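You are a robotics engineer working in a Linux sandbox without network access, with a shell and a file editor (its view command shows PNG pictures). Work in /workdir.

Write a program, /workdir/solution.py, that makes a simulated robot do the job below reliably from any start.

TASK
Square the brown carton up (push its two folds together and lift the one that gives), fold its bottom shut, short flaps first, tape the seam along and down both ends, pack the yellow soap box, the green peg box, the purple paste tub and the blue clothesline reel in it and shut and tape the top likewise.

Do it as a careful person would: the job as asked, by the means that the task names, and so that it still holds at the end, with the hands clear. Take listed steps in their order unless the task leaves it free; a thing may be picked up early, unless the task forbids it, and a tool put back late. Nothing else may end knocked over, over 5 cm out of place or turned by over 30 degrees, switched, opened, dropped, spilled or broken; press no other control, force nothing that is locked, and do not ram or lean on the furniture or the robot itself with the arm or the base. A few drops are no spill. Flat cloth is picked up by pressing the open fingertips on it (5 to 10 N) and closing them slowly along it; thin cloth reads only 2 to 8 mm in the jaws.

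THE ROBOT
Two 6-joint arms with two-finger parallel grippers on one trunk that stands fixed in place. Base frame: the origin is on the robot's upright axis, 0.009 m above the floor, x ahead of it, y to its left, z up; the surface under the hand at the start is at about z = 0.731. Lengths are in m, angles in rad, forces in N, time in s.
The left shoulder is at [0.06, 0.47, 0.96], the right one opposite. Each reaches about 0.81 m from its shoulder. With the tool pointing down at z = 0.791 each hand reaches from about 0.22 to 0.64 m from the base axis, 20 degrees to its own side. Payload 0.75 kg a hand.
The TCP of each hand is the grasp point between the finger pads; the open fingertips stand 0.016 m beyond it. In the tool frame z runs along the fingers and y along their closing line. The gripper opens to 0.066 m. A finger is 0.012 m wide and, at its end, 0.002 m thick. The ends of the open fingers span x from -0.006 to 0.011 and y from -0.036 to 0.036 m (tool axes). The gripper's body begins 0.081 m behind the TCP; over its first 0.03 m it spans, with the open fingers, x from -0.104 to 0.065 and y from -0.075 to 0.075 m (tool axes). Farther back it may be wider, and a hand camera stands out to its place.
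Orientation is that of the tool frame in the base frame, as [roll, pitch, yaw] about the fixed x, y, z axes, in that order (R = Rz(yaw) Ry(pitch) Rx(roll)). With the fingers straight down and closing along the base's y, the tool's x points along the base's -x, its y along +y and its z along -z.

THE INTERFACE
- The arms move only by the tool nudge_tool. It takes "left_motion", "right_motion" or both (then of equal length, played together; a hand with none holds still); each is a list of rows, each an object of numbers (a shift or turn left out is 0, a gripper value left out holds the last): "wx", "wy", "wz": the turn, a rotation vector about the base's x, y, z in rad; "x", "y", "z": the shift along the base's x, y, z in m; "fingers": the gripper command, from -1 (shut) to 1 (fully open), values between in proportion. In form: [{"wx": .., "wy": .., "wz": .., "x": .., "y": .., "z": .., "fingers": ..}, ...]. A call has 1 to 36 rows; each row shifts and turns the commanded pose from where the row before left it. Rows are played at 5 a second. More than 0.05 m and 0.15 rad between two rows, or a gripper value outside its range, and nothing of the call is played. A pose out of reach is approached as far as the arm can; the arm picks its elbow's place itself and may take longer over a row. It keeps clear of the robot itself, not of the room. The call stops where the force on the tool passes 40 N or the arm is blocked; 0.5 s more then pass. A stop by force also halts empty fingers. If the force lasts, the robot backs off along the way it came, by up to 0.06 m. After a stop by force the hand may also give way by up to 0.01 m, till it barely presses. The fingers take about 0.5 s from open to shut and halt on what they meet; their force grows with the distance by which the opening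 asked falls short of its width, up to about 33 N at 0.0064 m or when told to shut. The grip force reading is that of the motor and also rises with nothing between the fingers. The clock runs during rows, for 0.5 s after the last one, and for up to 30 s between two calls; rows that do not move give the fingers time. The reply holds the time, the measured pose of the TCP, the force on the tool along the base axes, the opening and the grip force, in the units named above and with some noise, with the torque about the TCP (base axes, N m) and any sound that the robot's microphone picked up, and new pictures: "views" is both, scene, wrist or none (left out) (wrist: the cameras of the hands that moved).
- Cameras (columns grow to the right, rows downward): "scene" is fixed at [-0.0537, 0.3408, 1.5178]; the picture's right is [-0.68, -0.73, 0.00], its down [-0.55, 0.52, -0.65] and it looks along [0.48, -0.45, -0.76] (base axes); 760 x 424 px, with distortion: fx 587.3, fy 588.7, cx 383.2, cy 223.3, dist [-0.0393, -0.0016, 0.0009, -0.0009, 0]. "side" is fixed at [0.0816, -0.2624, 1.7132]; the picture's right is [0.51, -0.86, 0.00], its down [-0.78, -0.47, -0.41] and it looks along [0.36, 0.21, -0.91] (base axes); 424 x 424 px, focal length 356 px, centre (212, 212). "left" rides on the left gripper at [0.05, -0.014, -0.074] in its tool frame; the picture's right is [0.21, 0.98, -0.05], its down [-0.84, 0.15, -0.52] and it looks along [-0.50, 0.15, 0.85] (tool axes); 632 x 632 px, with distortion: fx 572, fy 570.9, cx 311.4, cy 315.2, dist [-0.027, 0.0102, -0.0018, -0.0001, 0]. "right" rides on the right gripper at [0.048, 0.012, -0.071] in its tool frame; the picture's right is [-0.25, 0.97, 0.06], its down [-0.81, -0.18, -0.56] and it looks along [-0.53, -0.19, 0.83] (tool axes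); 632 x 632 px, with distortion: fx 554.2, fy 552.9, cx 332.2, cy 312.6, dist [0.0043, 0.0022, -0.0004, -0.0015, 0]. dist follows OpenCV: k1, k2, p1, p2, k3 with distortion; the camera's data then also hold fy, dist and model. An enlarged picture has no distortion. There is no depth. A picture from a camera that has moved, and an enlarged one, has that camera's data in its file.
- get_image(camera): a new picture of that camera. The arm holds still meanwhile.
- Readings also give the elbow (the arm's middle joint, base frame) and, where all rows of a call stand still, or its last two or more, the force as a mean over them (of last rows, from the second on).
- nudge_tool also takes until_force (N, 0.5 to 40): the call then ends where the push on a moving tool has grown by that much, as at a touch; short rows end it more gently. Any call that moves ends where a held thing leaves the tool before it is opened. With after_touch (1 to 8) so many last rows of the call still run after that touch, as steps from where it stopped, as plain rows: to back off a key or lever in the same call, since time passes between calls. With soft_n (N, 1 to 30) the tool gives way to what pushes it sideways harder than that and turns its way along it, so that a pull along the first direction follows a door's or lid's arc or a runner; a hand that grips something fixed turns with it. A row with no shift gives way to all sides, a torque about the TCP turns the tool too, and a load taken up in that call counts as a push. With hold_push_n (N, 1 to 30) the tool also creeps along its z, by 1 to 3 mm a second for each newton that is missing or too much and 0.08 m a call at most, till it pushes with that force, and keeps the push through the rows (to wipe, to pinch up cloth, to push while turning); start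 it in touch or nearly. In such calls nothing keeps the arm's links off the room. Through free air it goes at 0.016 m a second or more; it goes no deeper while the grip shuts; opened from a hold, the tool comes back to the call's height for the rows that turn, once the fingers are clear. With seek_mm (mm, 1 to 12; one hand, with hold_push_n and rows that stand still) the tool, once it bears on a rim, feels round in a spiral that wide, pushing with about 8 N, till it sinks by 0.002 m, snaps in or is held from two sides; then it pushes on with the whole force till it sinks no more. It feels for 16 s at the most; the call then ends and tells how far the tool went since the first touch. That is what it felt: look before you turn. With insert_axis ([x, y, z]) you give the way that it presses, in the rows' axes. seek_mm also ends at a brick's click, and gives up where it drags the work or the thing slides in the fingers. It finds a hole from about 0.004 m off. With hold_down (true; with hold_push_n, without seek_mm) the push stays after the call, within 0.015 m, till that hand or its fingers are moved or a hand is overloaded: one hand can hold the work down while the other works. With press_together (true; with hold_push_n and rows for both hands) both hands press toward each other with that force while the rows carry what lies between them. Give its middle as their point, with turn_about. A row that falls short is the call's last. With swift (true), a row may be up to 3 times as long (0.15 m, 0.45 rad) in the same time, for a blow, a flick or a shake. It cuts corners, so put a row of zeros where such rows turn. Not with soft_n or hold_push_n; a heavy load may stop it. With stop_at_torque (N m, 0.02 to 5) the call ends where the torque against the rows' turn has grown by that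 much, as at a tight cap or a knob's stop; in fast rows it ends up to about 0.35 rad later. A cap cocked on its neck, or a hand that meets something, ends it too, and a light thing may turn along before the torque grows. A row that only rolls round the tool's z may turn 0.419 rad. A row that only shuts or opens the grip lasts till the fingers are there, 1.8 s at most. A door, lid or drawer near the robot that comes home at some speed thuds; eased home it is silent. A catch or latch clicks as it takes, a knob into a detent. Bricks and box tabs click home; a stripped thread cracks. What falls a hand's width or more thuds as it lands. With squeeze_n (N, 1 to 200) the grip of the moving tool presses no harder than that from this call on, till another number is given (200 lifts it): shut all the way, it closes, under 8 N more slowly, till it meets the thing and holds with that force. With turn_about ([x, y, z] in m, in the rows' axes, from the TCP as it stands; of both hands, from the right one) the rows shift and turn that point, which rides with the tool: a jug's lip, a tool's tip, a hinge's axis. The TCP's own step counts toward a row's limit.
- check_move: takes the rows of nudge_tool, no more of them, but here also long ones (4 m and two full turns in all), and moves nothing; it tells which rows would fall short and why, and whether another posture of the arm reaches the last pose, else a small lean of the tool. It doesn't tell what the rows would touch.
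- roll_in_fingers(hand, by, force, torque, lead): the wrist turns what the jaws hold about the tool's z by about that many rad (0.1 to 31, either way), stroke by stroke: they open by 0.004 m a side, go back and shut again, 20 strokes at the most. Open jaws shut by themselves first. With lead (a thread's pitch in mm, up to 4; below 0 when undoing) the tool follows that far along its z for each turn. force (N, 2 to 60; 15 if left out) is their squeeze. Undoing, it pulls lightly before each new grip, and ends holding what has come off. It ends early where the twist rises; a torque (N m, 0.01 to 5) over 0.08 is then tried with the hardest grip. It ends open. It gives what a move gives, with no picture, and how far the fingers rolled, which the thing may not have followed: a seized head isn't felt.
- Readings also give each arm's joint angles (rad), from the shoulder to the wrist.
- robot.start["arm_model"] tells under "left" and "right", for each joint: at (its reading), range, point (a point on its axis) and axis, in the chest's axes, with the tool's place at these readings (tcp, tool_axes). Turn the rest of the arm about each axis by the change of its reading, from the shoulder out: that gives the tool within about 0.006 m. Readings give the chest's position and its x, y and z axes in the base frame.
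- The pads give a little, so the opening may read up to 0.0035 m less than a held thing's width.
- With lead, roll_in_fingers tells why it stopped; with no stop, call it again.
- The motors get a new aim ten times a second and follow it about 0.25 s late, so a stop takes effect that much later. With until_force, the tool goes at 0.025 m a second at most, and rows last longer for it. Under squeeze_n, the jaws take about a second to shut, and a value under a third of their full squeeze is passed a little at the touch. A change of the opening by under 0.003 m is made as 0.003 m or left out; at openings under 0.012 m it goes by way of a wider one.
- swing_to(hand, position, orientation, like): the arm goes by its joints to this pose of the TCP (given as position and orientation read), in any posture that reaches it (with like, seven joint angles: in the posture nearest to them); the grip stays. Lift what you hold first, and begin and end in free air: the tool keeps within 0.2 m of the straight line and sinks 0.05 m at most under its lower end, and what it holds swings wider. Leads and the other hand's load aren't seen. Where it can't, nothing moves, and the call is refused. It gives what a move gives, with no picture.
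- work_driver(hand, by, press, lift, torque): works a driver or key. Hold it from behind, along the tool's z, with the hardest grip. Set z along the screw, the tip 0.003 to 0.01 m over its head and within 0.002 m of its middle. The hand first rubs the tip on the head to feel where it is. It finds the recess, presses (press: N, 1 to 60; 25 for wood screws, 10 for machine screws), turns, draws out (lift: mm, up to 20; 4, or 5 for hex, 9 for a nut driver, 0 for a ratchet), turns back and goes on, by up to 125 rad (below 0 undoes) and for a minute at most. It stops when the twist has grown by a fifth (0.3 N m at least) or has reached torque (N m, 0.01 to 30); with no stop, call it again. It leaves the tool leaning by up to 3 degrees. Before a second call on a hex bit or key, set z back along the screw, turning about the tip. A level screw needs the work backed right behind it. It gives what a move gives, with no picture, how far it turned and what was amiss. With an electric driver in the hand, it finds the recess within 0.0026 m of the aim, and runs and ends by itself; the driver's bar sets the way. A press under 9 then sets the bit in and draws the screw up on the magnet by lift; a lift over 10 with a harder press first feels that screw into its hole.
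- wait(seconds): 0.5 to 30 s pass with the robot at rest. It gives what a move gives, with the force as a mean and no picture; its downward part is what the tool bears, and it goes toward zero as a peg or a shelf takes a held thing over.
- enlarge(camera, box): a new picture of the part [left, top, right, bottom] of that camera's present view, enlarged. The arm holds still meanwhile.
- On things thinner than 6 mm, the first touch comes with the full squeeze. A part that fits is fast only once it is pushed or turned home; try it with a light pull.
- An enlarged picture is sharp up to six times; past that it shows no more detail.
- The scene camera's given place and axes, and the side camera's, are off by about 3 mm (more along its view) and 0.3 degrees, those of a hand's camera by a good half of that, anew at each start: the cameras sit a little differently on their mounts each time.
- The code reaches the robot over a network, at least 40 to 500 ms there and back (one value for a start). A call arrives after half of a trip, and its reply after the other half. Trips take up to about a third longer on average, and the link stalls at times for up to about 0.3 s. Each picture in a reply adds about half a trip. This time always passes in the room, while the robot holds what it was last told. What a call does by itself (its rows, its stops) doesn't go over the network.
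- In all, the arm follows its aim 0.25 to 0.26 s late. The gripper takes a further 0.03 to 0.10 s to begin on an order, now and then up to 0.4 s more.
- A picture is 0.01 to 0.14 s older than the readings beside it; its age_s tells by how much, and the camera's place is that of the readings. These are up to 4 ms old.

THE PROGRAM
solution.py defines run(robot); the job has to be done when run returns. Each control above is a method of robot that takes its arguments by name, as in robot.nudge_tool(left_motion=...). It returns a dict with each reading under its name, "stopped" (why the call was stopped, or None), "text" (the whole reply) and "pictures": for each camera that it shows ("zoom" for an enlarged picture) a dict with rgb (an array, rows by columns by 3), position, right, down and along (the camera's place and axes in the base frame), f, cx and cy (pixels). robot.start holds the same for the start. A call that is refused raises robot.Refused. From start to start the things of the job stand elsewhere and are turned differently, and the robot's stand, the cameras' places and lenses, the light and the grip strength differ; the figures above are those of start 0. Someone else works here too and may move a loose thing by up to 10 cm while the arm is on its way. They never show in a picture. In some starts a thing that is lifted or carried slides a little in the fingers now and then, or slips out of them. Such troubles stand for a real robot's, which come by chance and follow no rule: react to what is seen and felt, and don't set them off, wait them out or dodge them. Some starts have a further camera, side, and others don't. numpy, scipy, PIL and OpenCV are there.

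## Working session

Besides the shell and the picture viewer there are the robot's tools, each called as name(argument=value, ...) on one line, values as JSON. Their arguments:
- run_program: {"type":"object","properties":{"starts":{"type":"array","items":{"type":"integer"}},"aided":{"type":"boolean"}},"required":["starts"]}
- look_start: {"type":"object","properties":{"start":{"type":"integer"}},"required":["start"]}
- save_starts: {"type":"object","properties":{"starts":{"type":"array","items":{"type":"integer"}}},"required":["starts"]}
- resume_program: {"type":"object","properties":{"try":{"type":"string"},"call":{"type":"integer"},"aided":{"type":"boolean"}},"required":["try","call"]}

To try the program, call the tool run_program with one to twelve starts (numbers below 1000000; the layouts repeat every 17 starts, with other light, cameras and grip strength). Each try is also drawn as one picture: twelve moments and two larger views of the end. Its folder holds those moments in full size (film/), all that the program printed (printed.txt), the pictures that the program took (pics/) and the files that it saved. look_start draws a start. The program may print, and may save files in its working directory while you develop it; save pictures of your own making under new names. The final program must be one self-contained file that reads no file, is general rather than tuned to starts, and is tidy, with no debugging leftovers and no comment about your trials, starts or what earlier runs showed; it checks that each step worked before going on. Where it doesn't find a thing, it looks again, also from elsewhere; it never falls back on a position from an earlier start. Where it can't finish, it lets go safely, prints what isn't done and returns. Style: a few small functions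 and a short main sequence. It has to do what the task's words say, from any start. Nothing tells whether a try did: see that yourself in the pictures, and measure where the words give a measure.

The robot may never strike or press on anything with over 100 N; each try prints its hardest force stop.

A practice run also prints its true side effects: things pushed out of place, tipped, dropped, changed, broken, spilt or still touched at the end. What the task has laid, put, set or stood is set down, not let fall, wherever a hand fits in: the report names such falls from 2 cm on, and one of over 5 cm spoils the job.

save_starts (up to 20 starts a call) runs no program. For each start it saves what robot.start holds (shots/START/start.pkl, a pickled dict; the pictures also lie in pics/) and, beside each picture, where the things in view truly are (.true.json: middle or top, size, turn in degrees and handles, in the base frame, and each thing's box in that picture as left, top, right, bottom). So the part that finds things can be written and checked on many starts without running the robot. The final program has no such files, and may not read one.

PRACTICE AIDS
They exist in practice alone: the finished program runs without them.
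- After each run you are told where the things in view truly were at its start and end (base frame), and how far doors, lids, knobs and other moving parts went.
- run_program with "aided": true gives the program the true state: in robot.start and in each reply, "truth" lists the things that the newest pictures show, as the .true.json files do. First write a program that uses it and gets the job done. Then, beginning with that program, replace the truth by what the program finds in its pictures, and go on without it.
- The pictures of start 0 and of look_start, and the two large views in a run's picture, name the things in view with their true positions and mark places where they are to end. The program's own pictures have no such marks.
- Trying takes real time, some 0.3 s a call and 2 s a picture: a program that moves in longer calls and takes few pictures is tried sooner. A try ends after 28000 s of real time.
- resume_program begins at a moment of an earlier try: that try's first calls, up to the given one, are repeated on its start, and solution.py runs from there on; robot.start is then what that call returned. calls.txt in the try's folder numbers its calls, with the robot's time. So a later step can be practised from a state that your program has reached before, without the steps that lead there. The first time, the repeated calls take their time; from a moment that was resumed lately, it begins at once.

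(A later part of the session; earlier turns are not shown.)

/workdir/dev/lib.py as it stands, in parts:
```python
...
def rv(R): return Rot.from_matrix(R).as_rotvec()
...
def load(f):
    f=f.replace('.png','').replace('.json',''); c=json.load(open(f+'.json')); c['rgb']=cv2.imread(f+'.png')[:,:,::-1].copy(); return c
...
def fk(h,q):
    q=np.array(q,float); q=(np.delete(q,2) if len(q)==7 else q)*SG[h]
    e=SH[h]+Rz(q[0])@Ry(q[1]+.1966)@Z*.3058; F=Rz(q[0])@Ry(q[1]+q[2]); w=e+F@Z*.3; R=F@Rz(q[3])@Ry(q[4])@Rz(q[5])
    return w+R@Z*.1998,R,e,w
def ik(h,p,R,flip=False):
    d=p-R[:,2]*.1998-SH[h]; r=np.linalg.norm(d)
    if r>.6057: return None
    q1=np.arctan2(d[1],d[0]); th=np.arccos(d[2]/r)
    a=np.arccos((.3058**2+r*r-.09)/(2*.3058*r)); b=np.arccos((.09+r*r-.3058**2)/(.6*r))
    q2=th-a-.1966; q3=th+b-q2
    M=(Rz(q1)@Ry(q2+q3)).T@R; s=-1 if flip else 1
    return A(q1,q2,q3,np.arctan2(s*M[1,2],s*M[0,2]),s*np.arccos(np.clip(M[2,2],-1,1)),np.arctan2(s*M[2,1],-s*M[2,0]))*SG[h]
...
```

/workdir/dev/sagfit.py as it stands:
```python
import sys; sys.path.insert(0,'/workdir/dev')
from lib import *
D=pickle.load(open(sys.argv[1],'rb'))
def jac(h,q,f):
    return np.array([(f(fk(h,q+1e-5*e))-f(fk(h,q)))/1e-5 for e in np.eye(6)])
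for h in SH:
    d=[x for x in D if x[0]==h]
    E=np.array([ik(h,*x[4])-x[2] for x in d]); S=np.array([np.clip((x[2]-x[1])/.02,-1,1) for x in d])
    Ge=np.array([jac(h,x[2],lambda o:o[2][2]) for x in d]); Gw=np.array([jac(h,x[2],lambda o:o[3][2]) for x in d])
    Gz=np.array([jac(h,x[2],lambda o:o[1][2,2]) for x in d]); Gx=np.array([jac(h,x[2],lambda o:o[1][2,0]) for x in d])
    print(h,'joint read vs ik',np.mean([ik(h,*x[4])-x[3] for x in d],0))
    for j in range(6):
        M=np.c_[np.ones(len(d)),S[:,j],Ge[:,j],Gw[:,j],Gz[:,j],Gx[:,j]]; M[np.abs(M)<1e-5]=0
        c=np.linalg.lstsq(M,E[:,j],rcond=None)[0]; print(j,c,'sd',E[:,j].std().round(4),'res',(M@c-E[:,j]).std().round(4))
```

View /workdir/pics/a.png

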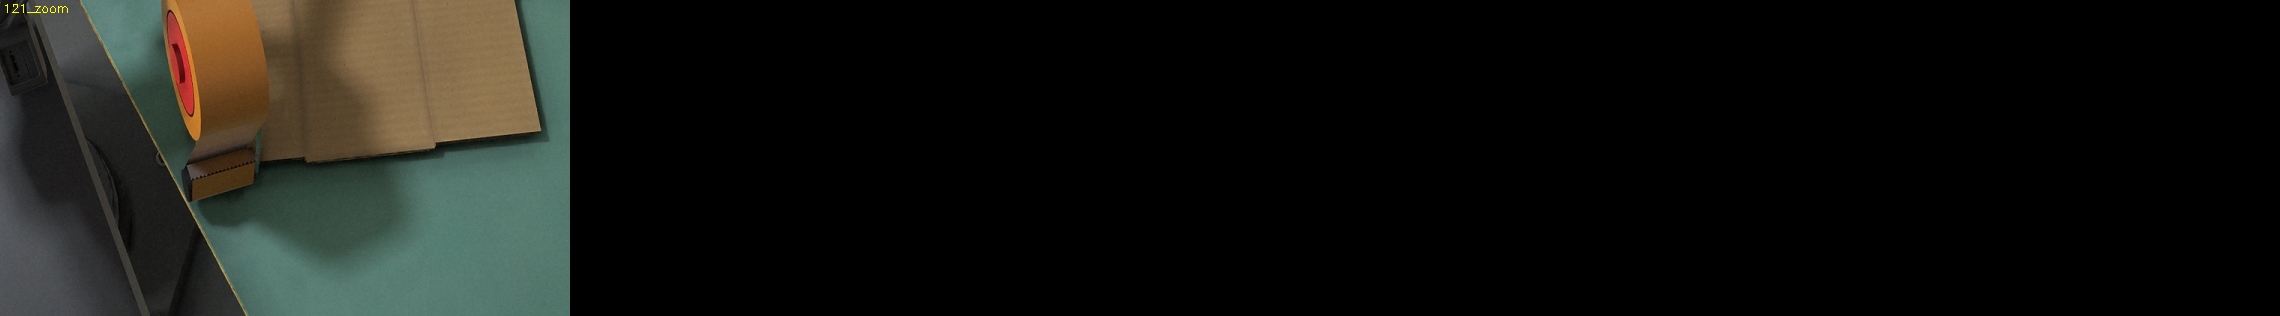

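```bash
cd /workdir
cat >> dev/sagfit.py <<'E'
    T=[]
    for x in d:
        q=ik(h,*x[4]); R0=fk(h,q)[1]
        Jv=jac(h,q,lambda o:o[0]); Jw=jac(h,q,lambda o:rv(o[1]@R0.T)); T.append(Jv@x[5]+Jw@np.array(x[6]))
    T=np.array(T)
    for j in range(6):
        M=np.c_[T[:,j],Ge[:,j],Gw[:,j],Gz[:,j],Gx[:,j]]; M[np.abs(M)<1e-5]=0
        c=np.linalg.lstsq(M,E[:,j],rcond=None)[0]; print('  K',j,c,'tau sd',T[:,j].std().round(2),'res',(M@c-E[:,j]).std().round(4))
        M[:,0]=S[:,j]; c=np.linalg.lstsq(M,E[:,j],rcond=None)[0]; print('     S',c,'res',(M@c-E[:,j]).std().round(4))
E
python3 dev/sagfit.py runs/014_start5/sag.pkl | grep -v '^[0-5]'
```

```text
left joint read vs ik [ 0.0001 -0.0009  0.0005 -0.0001  0.      0.001 ]
  K 0 [0.0076 0.     0.     0.     0.    ] tau sd 0.26 res 0.0058
     S [-0.0049  0.      0.      0.      0.    ] res 0.0038
  K 1 [-0.0013  0.009  -0.0178 -0.0096  0.0088] tau sd 0.42 res 0.0073
     S [-0.0082 -0.0262 -0.0314 -0.008   0.0013] res 0.0036
  K 2 [ 0.0054 -0.     -0.0267 -0.0017  0.0015] tau sd 1.34 res 0.0049
     S [-0.0072  0.     -0.0344  0.0009 -0.0004] res 0.0048
  K 3 [-0.0012 -0.      0.     -0.0164  0.0007] tau sd 0.15 res 0.0036
     S [-0.0018  0.      0.     -0.0097  0.0007] res 0.0033
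  K 4 [-0.001   0.      0.     -0.0108 -0.0034] tau sd 0.77 res 0.0044
     S [-0.0022 -0.      0.     -0.0071 -0.0026] res 0.004
  K 5 [ 0.0626  0.      0.      0.     -0.0035] tau sd 0.06 res 0.0062
     S [-0.004   0.      0.      0.      0.0003] res 0.006
right joint read vs ik [-0.0001 -0.001   0.0008  0.0001 -0.0002  0.0006]
  K 0 [0.0053 0.     0.     0.     0.    ] tau sd 0.3 res 0.0062
     S [-0.0055  0.      0.      0.      0.    ] res 0.0034
  K 1 [ 0.0014  0.0384 -0.0339 -0.0033  0.0017] tau sd 0.53 res 0.0077
     S [-0.009  -0.0275 -0.0338 -0.0055 -0.0007] res 0.0031
  K 2 [ 0.0062 -0.     -0.0381 -0.0029 -0.0032] tau sd 1.47 res 0.0047
     S [-0.0099  0.     -0.0328  0.0005  0.0009] res 0.0037
  K 3 [-0.0032  0.      0.     -0.0134  0.0004] tau sd 0.15 res 0.0044
     S [-0.0014  0.      0.     -0.0071  0.0004] res 0.0042
  K 4 [-0.0024  0.      0.     -0.0087 -0.0029] tau sd 0.8 res 0.0045
     S [-0.0028  0.      0.     -0.005  -0.0025] res 0.0042
  K 5 [ 0.0997  0.      0.      0.     -0.0021] tau sd 0.05 res 0.0053
     S [-0.0037  0.      0.      0.     -0.0073] res 0.0057
```

```bash
cd /workdir && ls -la . dev runs && cat dev/lib.py
```

```text
.:
total 36
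drwxr-xr-x  7 agent agent 4096 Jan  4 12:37 .
drwxr-xr-x 22 root  root  4096 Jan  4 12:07 ..
drwxr-xr-x  3 agent agent 4096 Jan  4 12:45 dev
drwxr-xr-x  2 agent agent 4096 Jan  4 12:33 pics
drwxr-xr-x 16 agent agent 4096 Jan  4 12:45 runs
drwxr-xr-x 19 agent agent 4096 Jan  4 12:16 shots
-rw-r--r--  1 agent agent 1003 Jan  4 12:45 solution.py
drwxr-xr-x  3 agent agent 4096 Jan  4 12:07 start0

dev:
total 36
drwxr-xr-x 3 agent agent 4096 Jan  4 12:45 .
drwxr-xr-x 7 agent agent 4096 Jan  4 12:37 ..
drwxr-xr-x 2 agent agent 4096 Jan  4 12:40 __pycache__
-rw-r--r-- 1 agent agent 8542 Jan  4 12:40 lib.py
-rwxr-xr-x 1 agent agent  350 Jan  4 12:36 m
-rw-r--r-- 1 agent agent  621 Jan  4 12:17 mont.py
-rw-r--r-- 1 agent agent 1427 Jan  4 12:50 sagfit.py

runs:
total 64
drwxr-xr-x 16 agent agent 4096 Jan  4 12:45 .
drwxr-xr-x  7 agent agent 4096 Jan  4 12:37 ..
drwxr-xr-x  4 agent agent 4096 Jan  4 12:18 002_start0
drwxr-xr-x  5 agent agent 4096 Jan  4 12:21 003_start0
drwxr-xr-x  5 agent agent 4096 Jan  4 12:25 004_start0
drwxr-xr-x  5 agent agent 4096 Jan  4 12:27 005_start3
drwxr-xr-x  5 agent agent 4096 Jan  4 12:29 006_start16
drwxr-xr-x  5 agent agent 4096 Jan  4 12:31 007_start16
drwxr-xr-x  5 agent agent 4096 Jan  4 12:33 008_start16
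drwxr-xr-x  5 agent agent 4096 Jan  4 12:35 009_start5
drwxr-xr-x  5 agent agent 4096 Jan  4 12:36 010_start5
drwxr-xr-x  5 agent agent 4096 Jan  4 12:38 011_start5
drwxr-xr-x  5 agent agent 4096 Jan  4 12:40 012_start5
drwxr-xr-x  5 agent agent 4096 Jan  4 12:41 013_start5
drwxr-xr-x  5 agent agent 4096 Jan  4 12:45 014_start5
drwxr-xr-x  5 agent agent 4096 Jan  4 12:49 015_start5
import numpy as np, pickle, os, cv2
from scipy.spatial.transform import Rotation as Rot
np.set_printoptions(precision=4,suppress=True,linewidth=200)
A=lambda *a: np.array(a,float)
def unit(v): v=np.asarray(v,float); return v/np.linalg.norm(v)
def rot(axis,deg): return Rot.from_rotvec(unit(axis)*np.radians(deg)).as_matrix()
X,Y,Z=np.eye(3)
def frame(z,y):
    z=unit(z); y=unit(np.asarray(y,float)-z*np.dot(y,z)); return np.column_stack([np.cross(y,z),y,z])
def framex(z,x):
    z=unit(z); x=unit(np.asarray(x,float)-z*np.dot(x,z)); return np.column_stack([x,np.cross(z,x),z])
def aim(az,down,roll=0):
    """tool pointing toward azimuth az, `down` degrees below level; roll 0: tool x on the underside"""
    return rot(Z,az)@rot(Y,90+down)@rot(Z,roll)
def rv(R): return Rot.from_matrix(R).as_rotvec()
SH={'left':A(.06,.47,.96),'right':A(.06,-.47,.96)}
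class Bot:
    def __init__(s,robot,state=None):
        s.r=robot; s.last=robot.start; s.n=0
        s.cmd={h:s.meas(h) for h in SH}; s.T={}; s.mem={}
        if state:
            d=pickle.load(open(state,'rb')); s.cmd=d['cmd']; s.n=d['n']; s.T=d['T']; s.mem=d.get('mem',{})
        s.upd(robot.start)
    def upd(s,r):
        for t in r.get('truth') or []: s.T[t['name']]=dict(t,n=s.n)
    def call(s,name,**k):
        r=getattr(s.r,name)(**k); s.n+=1
        if 'left_position' in r: s.last=r
        s.upd(r); s.save(); return r
    def save(s):
        os.makedirs('st',exist_ok=True); pickle.dump(dict(cmd=s.cmd,n=s.n,T=s.T,mem=s.mem,last={k:v for k,v in s.last.items() if k!='pictures'}),open(f'st/{s.n}.pkl','wb'))
    def meas(s,h): return np.array(s.last[h+'_position']),Rot.from_euler('xyz',s.last[h+'_orientation']).as_matrix()
    def F(s,h): return np.array(s.last[h+'_ft_force'])
    def show(s,tag='',hands=SH):
        for h in hands:
            p,R=s.meas(h)
            print(f'[{s.n}] t={s.last["t"]} {tag} {h[0]} p',p,'e',np.round((p-s.cmd[h][0])*1e3,1),'r',np.round(np.degrees(rv(R@s.cmd[h][1].T)),1),'F',s.F(h),'w',s.last[h+'_grip_width'],s.last[h+'_finger_force'],s.last['stopped'] or '')
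        known=('t:','left_','right_','chest','left joints allow','right joints allow')
        ex=[l for l in s.last['text'].split('\n') if not l.startswith(known)]
        if ex: print('    TXT',ex)
    def go(s,left=None,right=None,v=.04,w=.13,dq=.2,quiet=False,**k):
        """each: list of (p,R,grip) waypoints (None keeps)"""
        W={h:(x if isinstance(x,list) else [x]) for h,x in (('left',left),('right',right)) if x is not None}
        n=max(len(x) for x in W.values()); cur={h:s.cmd[h] for h in W}; rows={h:[] for h in W}; poses={h:[] for h in W}
        q={h:ikn(h,*s.cmd[h],np.delete(s.last[h+'_joint angles'],2)) for h in W}
        for i in range(n):
            seg={};m=1
            for h in W:
                wp=tuple(W[h][i]) if i<len(W[h]) else ()
                p,R,g=(wp+(None,)*3)[:3]
                p=cur[h][0] if p is None else np.array(p,float); R=cur[h][1] if R is None else R
                d=p-cur[h][0]; a=rv(R@cur[h][1].T); seg[h]=(d,a,g,cur[h]); cur[h]=(p,R)
                m=max(m,int(np.ceil(np.linalg.norm(d)/v-1e-9)),int(np.ceil(np.linalg.norm(a)/w-1e-9)))
            u=0
            while u<1-1e-9:
                du=min(1/m,1-u)
                for it in range(7):
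                    P={h:(c[0]+d*(u+du),Rot.from_rotvec(a*(u+du)).as_matrix()@c[1]) for h,(d,a,g,c) in seg.items()}
                    Q={h:ikn(h,*P[h],q[h]) for h in W}
                    if max(np.abs(Q[h]-q[h]).max() for h in W)<dq or it==6: break
                    du/=2
                q=Q; u+=du
                for h,(d,a,g,c) in seg.items():
                    row=dict(zip(('x','y','z','wx','wy','wz'),map(float,np.r_[d,a]*du)))
                    if g is not None: row['fingers']=float(g)
                    rows[h].append(row); poses[h].append(P[h])
        N=len(next(iter(rows.values())))
        for a in range(0,N,36):
            kk=dict(k)
            if a+36<N: kk.pop('views',None)
            r=s.call('nudge_tool',**{h+'_motion':rows[h][a:a+36] for h in W},**kk)
            for h in W: s.cmd[h]=poses[h][min(N,a+36)-1]
            if r['stopped'] or 'hold_push_n' in k or 'soft_n' in k:
                for h in W: s.cmd[h]=s.meas(h)
            s.save()
            if 'out of reach' in r['text'] or (r['stopped'] and 'as was asked' not in r['stopped']):
                s.show('ABORT',W); print([r[h+'_joint angles'] for h in W]); raise SystemExit
            if r['stopped']: break
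        if not quiet: s.show('',W)
        return r
    def swing(s,h,p,R,like=None):
        k={} if like is None else dict(like=list(map(float,like)))
        r=s.call('swing_to',hand=h,position=list(map(float,p)),orientation=list(map(float,Rot.from_matrix(R).as_euler('xyz'))),**k)
        s.cmd[h]=(np.array(p,float),R) if not r['stopped'] else s.meas(h); s.save(); s.show('swing',[h]); return r
    def pic(s,cam): return s.call('get_image',camera=cam)['pictures'][cam]
    def zoom(s,cam,box): return s.call('enlarge',camera=cam,box=[int(x) for x in box])['pictures']['zoom']
    def carton(s):
        o=[]
        for k,t in s.T.items():
            if t['n']!=s.n: continue
            if 'now' in t: o.append(f"{k[13:].replace(' flap','').replace('bottom','B').replace('top','T')}={t['now']:.0f}")
            elif k in('brown carton','brown carton inside') or 'tape' in k: o.append(f"{k}:{t.get('centre',t.get('top'))} y{t['yaw']} t{t.get('tilt')}")
        print('    ',s.n,'; '.join(sorted(o)))
def K(c): return np.array([[c['f'],0,c['cx']],[0,c.get('fy',c['f']),c['cy']],[0,0,1.]])
def CR(c): return np.array([c['right'],c['down'],c['along']],float)
def proj(c,P):
    P=np.atleast_2d(P); q=(P-np.array(c['position']))@CR(c).T
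    return cv2.projectPoints(q,np.zeros(3),np.zeros(3),K(c),np.array(c.get('dist',np.zeros(5)),float))[0].reshape(-1,2)
def rays(c,uv):
    n=cv2.undistortPoints(np.array(uv,float).reshape(-1,1,2),K(c),np.array(c.get('dist',np.zeros(5)),float)).reshape(-1,2)
    return np.c_[n,np.ones(len(n))]@CR(c)
def onz(c,uv,z):
    d=rays(c,uv); p=np.array(c['position']); return p+d*((z-p[2])/d[:,2:3])
import json
def load(f):
    f=f.replace('.png','').replace('.json',''); c=json.load(open(f+'.json')); c['rgb']=cv2.imread(f+'.png')[:,:,::-1].copy(); return c
def ortho(c,x0,x1,y0,y1,z,res=.001):
    xs=np.arange(x1,x0,-res); ys=np.arange(y1,y0,-res); P=np.stack(np.broadcast_arrays(xs[:,None],ys[None],z),-1)
    uv=proj(c,P.reshape(-1,3)).reshape(len(xs),len(ys),2).astype(np.float32)
    return cv2.remap(c['rgb'],uv[...,0],uv[...,1],cv2.INTER_LINEAR)
def imsave(f,im): cv2.imwrite(f,np.ascontiguousarray(im[:,:,::-1]))
LIM=np.array([[-3.054,3.054],[-1.815,1.2217],[.035,3.106],[-3.054,3.054],[-1.8326,2.199],[-3.054,3.054]])
SG={'left':A(-1,1,1,-1,1,-1),'right':np.ones(6)}
def Rz(a): c,s=np.cos(a),np.sin(a); return np.array([[c,-s,0],[s,c,0],[0,0,1.]])
def Ry(a): c,s=np.cos(a),np.sin(a); return np.array([[c,0,s],[0,1.,0],[-s,0,c]])
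def fk(h,q):
    q=np.array(q,float); q=(np.delete(q,2) if len(q)==7 else q)*SG[h]
    e=SH[h]+Rz(q[0])@Ry(q[1]+.1966)@Z*.3058; F=Rz(q[0])@Ry(q[1]+q[2]); w=e+F@Z*.3; R=F@Rz(q[3])@Ry(q[4])@Rz(q[5])
    return w+R@Z*.1998,R,e,w
def ik(h,p,R,flip=False):
    d=p-R[:,2]*.1998-SH[h]; r=np.linalg.norm(d)
    if r>.6057: return None
    q1=np.arctan2(d[1],d[0]); th=np.arccos(d[2]/r)
    a=np.arccos((.3058**2+r*r-.09)/(2*.3058*r)); b=np.arccos((.09+r*r-.3058**2)/(.6*r))
    q2=th-a-.1966; q3=th+b-q2
    M=(Rz(q1)@Ry(q2+q3)).T@R; s=-1 if flip else 1
    return A(q1,q2,q3,np.arctan2(s*M[1,2],s*M[0,2]),s*np.arccos(np.clip(M[2,2],-1,1)),np.arctan2(s*M[2,1],-s*M[2,0]))*SG[h]
def like(q): return np.insert(q,2,0)
def jpath(h,q0,q1,step=.12):
    q0=np.delete(q0,2) if len(q0)==7 else q0
    n=int(np.ceil(np.abs(q1-q0).max()/step)); return [fk(h,q0+(q1-q0)*(i+1)/n)[:2] for i in range(n)]
ROLLER=A(.2345,-.0335,0)
def gunR(az,el):
    t=rot(Z,az)@X; return framex(np.cross(Z,t),-t*np.cos(np.radians(el))-Z*np.sin(np.radians(el)))
def zoomat(b,cam,p,w=220):
    c=b.mem[cam]; H,W=c['shape']; h=w*H/W; u=proj(c,p)[0]; x=np.clip(u[0]-w/2,0,W-w); y=np.clip(u[1]-h/2,0,H-h); r=b.zoom(cam,[x,y,x+w,y+h]); b.carton(); return r
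def cams(b):
    for k in('scene','side'):
        c=b.r.start['pictures'][k]; b.mem[k]={a:v for a,v in c.items() if a!='rgb'}; b.mem[k]['shape']=c['rgb'].shape[:2]

def ikn(h,p,R,q0):
    c=[ik(h,p,R,f) for f in (0,1)]
    if c[0] is None: return q0
    c=[q0+(q-q0+np.pi)%(2*np.pi)-np.pi for q in c]
    return min(c,key=lambda q:np.abs(q-q0).sum())
```

View /workdir/start0/pics/000_scene.png

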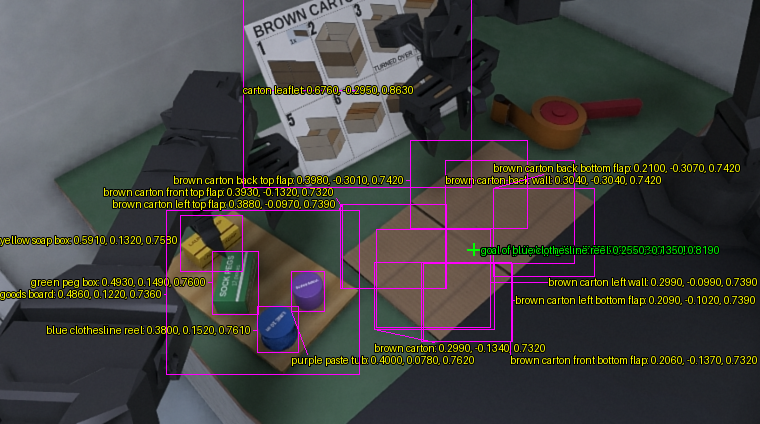

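```bash
cd /workdir && ls pics runs/002_start0 runs/002_start0/pics runs/003_start0/pics runs/014_start5/pics; cat shots/0/pics/*scene*.true.json | python3 -c "
import json,sys
d=json.load(sys.stdin)
for t in (d if isinstance(d,list) else d.get('things',d)): print(t)"
```

```text
pics:
a.png
b.png
layouts.png
m0.png
m1.png

runs/002_start0:
calls.txt
film
film.png
pics
printed.txt
solution.py

runs/002_start0/pics:
000_left.json
000_left.png
000_right.json
000_right.png
000_scene.json
000_scene.png
000_side.json
000_side.png
001_left.json
001_left.png
001_right.json
001_right.png
001_scene.json
001_scene.png
002_zoom.json
002_zoom.png
003_zoom.json
003_zoom.png
004_zoom.json
004_zoom.png
005_right.json
005_right.png
005_scene.json
005_scene.png

runs/003_start0/pics:
000_left.json
000_left.png
000_right.json
000_right.png
000_scene.json
000_scene.png
000_side.json
000_side.png
002_right.json
002_right.png
003_right.json
003_right.png
005_right.json
005_right.png
006_zoom.json
006_zoom.png
010_zoom.json
010_zoom.png
012_zoom.json
012_zoom.png

runs/014_start5/pics:
000_left.json
000_left.png
000_right.json
000_right.png
000_scene.json
000_scene.png
000_side.json
000_side.png
106_side.json
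106_side.png
112_side.json
112_side.png
113_right.json
113_right.png
114_side.json
114_side.png
117_side.json
117_side.png
123_side.json
123_side.png
124_right.json
124_right.png
125_side.json
125_side.png
128_side.json
128_side.png
134_side.json
134_side.png
135_right.json
135_right.png
136_side.json
136_side.png
{'name': 'brown carton', 'centre': [0.299, -0.134, 0.732], 'size': [0.24, 0.101, 0.004], 'yaw': -88.0, 'tilt': 0, 'foot_top_z': [0.731, 0.734], 'box': [374, 262, 494, 329]}
{'name': 'yellow soap box', 'centre': [0.591, 0.132, 0.758], 'size': [0.085, 0.047, 0.032], 'yaw': -82.0, 'tilt': 0, 'foot_top_z': [0.742, 0.774], 'box': [180, 215, 242, 271]}
{'name': 'brown carton inside', 'top': [0.255, -0.135, 0.819], 'size': [0.228, 0.158], 'yaw': -88.0}
{'name': 'green peg box', 'centre': [0.493, 0.149, 0.76], 'size': [0.095, 0.049, 0.036], 'yaw': -43.0, 'tilt': 0, 'foot_top_z': [0.742, 0.778], 'box': [212, 251, 258, 314]}
{'name': 'purple paste tub', 'centre': [0.4, 0.078, 0.762], 'size': [0.049, 0.049, 0.04], 'yaw': 71.0, 'tilt': 0, 'foot_top_z': [0.742, 0.782], 'box': [291, 271, 324, 311]}
{'name': 'blue clothesline reel', 'centre': [0.38, 0.152, 0.761], 'size': [0.055, 0.055, 0.039], 'yaw': 101.0, 'tilt': 0, 'foot_top_z': [0.742, 0.781], 'box': [257, 306, 298, 352]}
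{'name': 'goods board', 'centre': [0.486, 0.122, 0.736], 'size': [0.176, 0.288, 0.011], 'yaw': 100.0, 'tilt': 0, 'foot_top_z': [0.731, 0.742], 'box': [166, 210, 359, 374]}
{'name': 'brown carton left wall', 'centre': [0.299, -0.099, 0.739], 'moves': 'turns', 'axis': [-1.0, -0.03, 0.0], 'pivot': [0.301, -0.184, 0.74], 'now': 2.0, 'shut_open': [90.0, 0.0], 'box': [376, 229, 490, 327]}
{'name': 'brown carton left top flap', 'centre': [0.388, -0.097, 0.739], 'handles': [[0.423, -0.096, 0.739]], 'moves': 'turns', 'axis': [-0.03, 1.0, -0.03], 'pivot': [0.345, -0.098, 0.739], 'now': 0.0, 'shut_open': [90.0, 0.0], 'box': [342, 204, 445, 288]}
{'name': 'brown carton front top flap', 'centre': [0.393, -0.132, 0.732], 'handles': [[0.428, -0.131, 0.732]], 'moves': 'turns', 'axis': [0.03, -1.0, 0.0], 'pivot': [0.35, -0.133, 0.732], 'now': 0.0, 'shut_open': [90.0, 0.0], 'box': [340, 204, 446, 288]}
{'name': 'brown carton left bottom flap', 'centre': [0.209, -0.102, 0.739], 'handles': [[0.175, -0.13, 0.74]], 'moves': 'turns', 'axis': [0.03, -1.0, 0.03], 'pivot': [0.252, -0.1, 0.739], 'now': 0.0, 'shut_open': [90.0, 0.0], 'box': [421, 262, 511, 341]}
{'name': 'brown carton front bottom flap', 'centre': [0.206, -0.137, 0.732], 'handles': [[0.17, -0.099, 0.732]], 'moves': 'turns', 'axis': [-0.03, 1.0, 0.0], 'pivot': [0.249, -0.136, 0.732], 'now': 0.0, 'shut_open': [90.0, 0.0], 'box': [423, 263, 512, 341]}
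{'name': 'brown carton back wall', 'centre': [0.304, -0.304, 0.742], 'moves': 'turns', 'axis': [-1.0, -0.03, 0.0], 'pivot': [0.307, -0.424, 0.74], 'now': 178.0, 'shut_open': [90.0, 0.0], 'box': [445, 160, 574, 263]}
{'name': 'brown carton back top flap', 'centre': [0.398, -0.301, 0.742], 'handles': [[0.433, -0.301, 0.742]], 'moves': 'turns', 'axis': [-0.03, 1.0, 0.0], 'pivot': [0.355, -0.303, 0.742], 'now': 0.0, 'shut_open': [90.0, 0.0], 'box': [410, 140, 527, 228]}
{'name': 'brown carton back bottom flap', 'centre': [0.21, -0.307, 0.742], 'handles': [[0.177, -0.346, 0.742]], 'moves': 'turns', 'axis': [0.03, -1.0, 0.0], 'pivot': [0.253, -0.305, 0.742], 'now': 0.0, 'shut_open': [90.0, 0.0], 'box': [493, 188, 594, 276]}
{'name': 'carton leaflet', 'centre': [0.676, -0.295, 0.863], 'size': [0.42, 0.193, 0.265], 'yaw': -95.0, 'tilt': 0, 'foot_top_z': [0.731, 0.996], 'box': [243, -6, 471, 187]}
```

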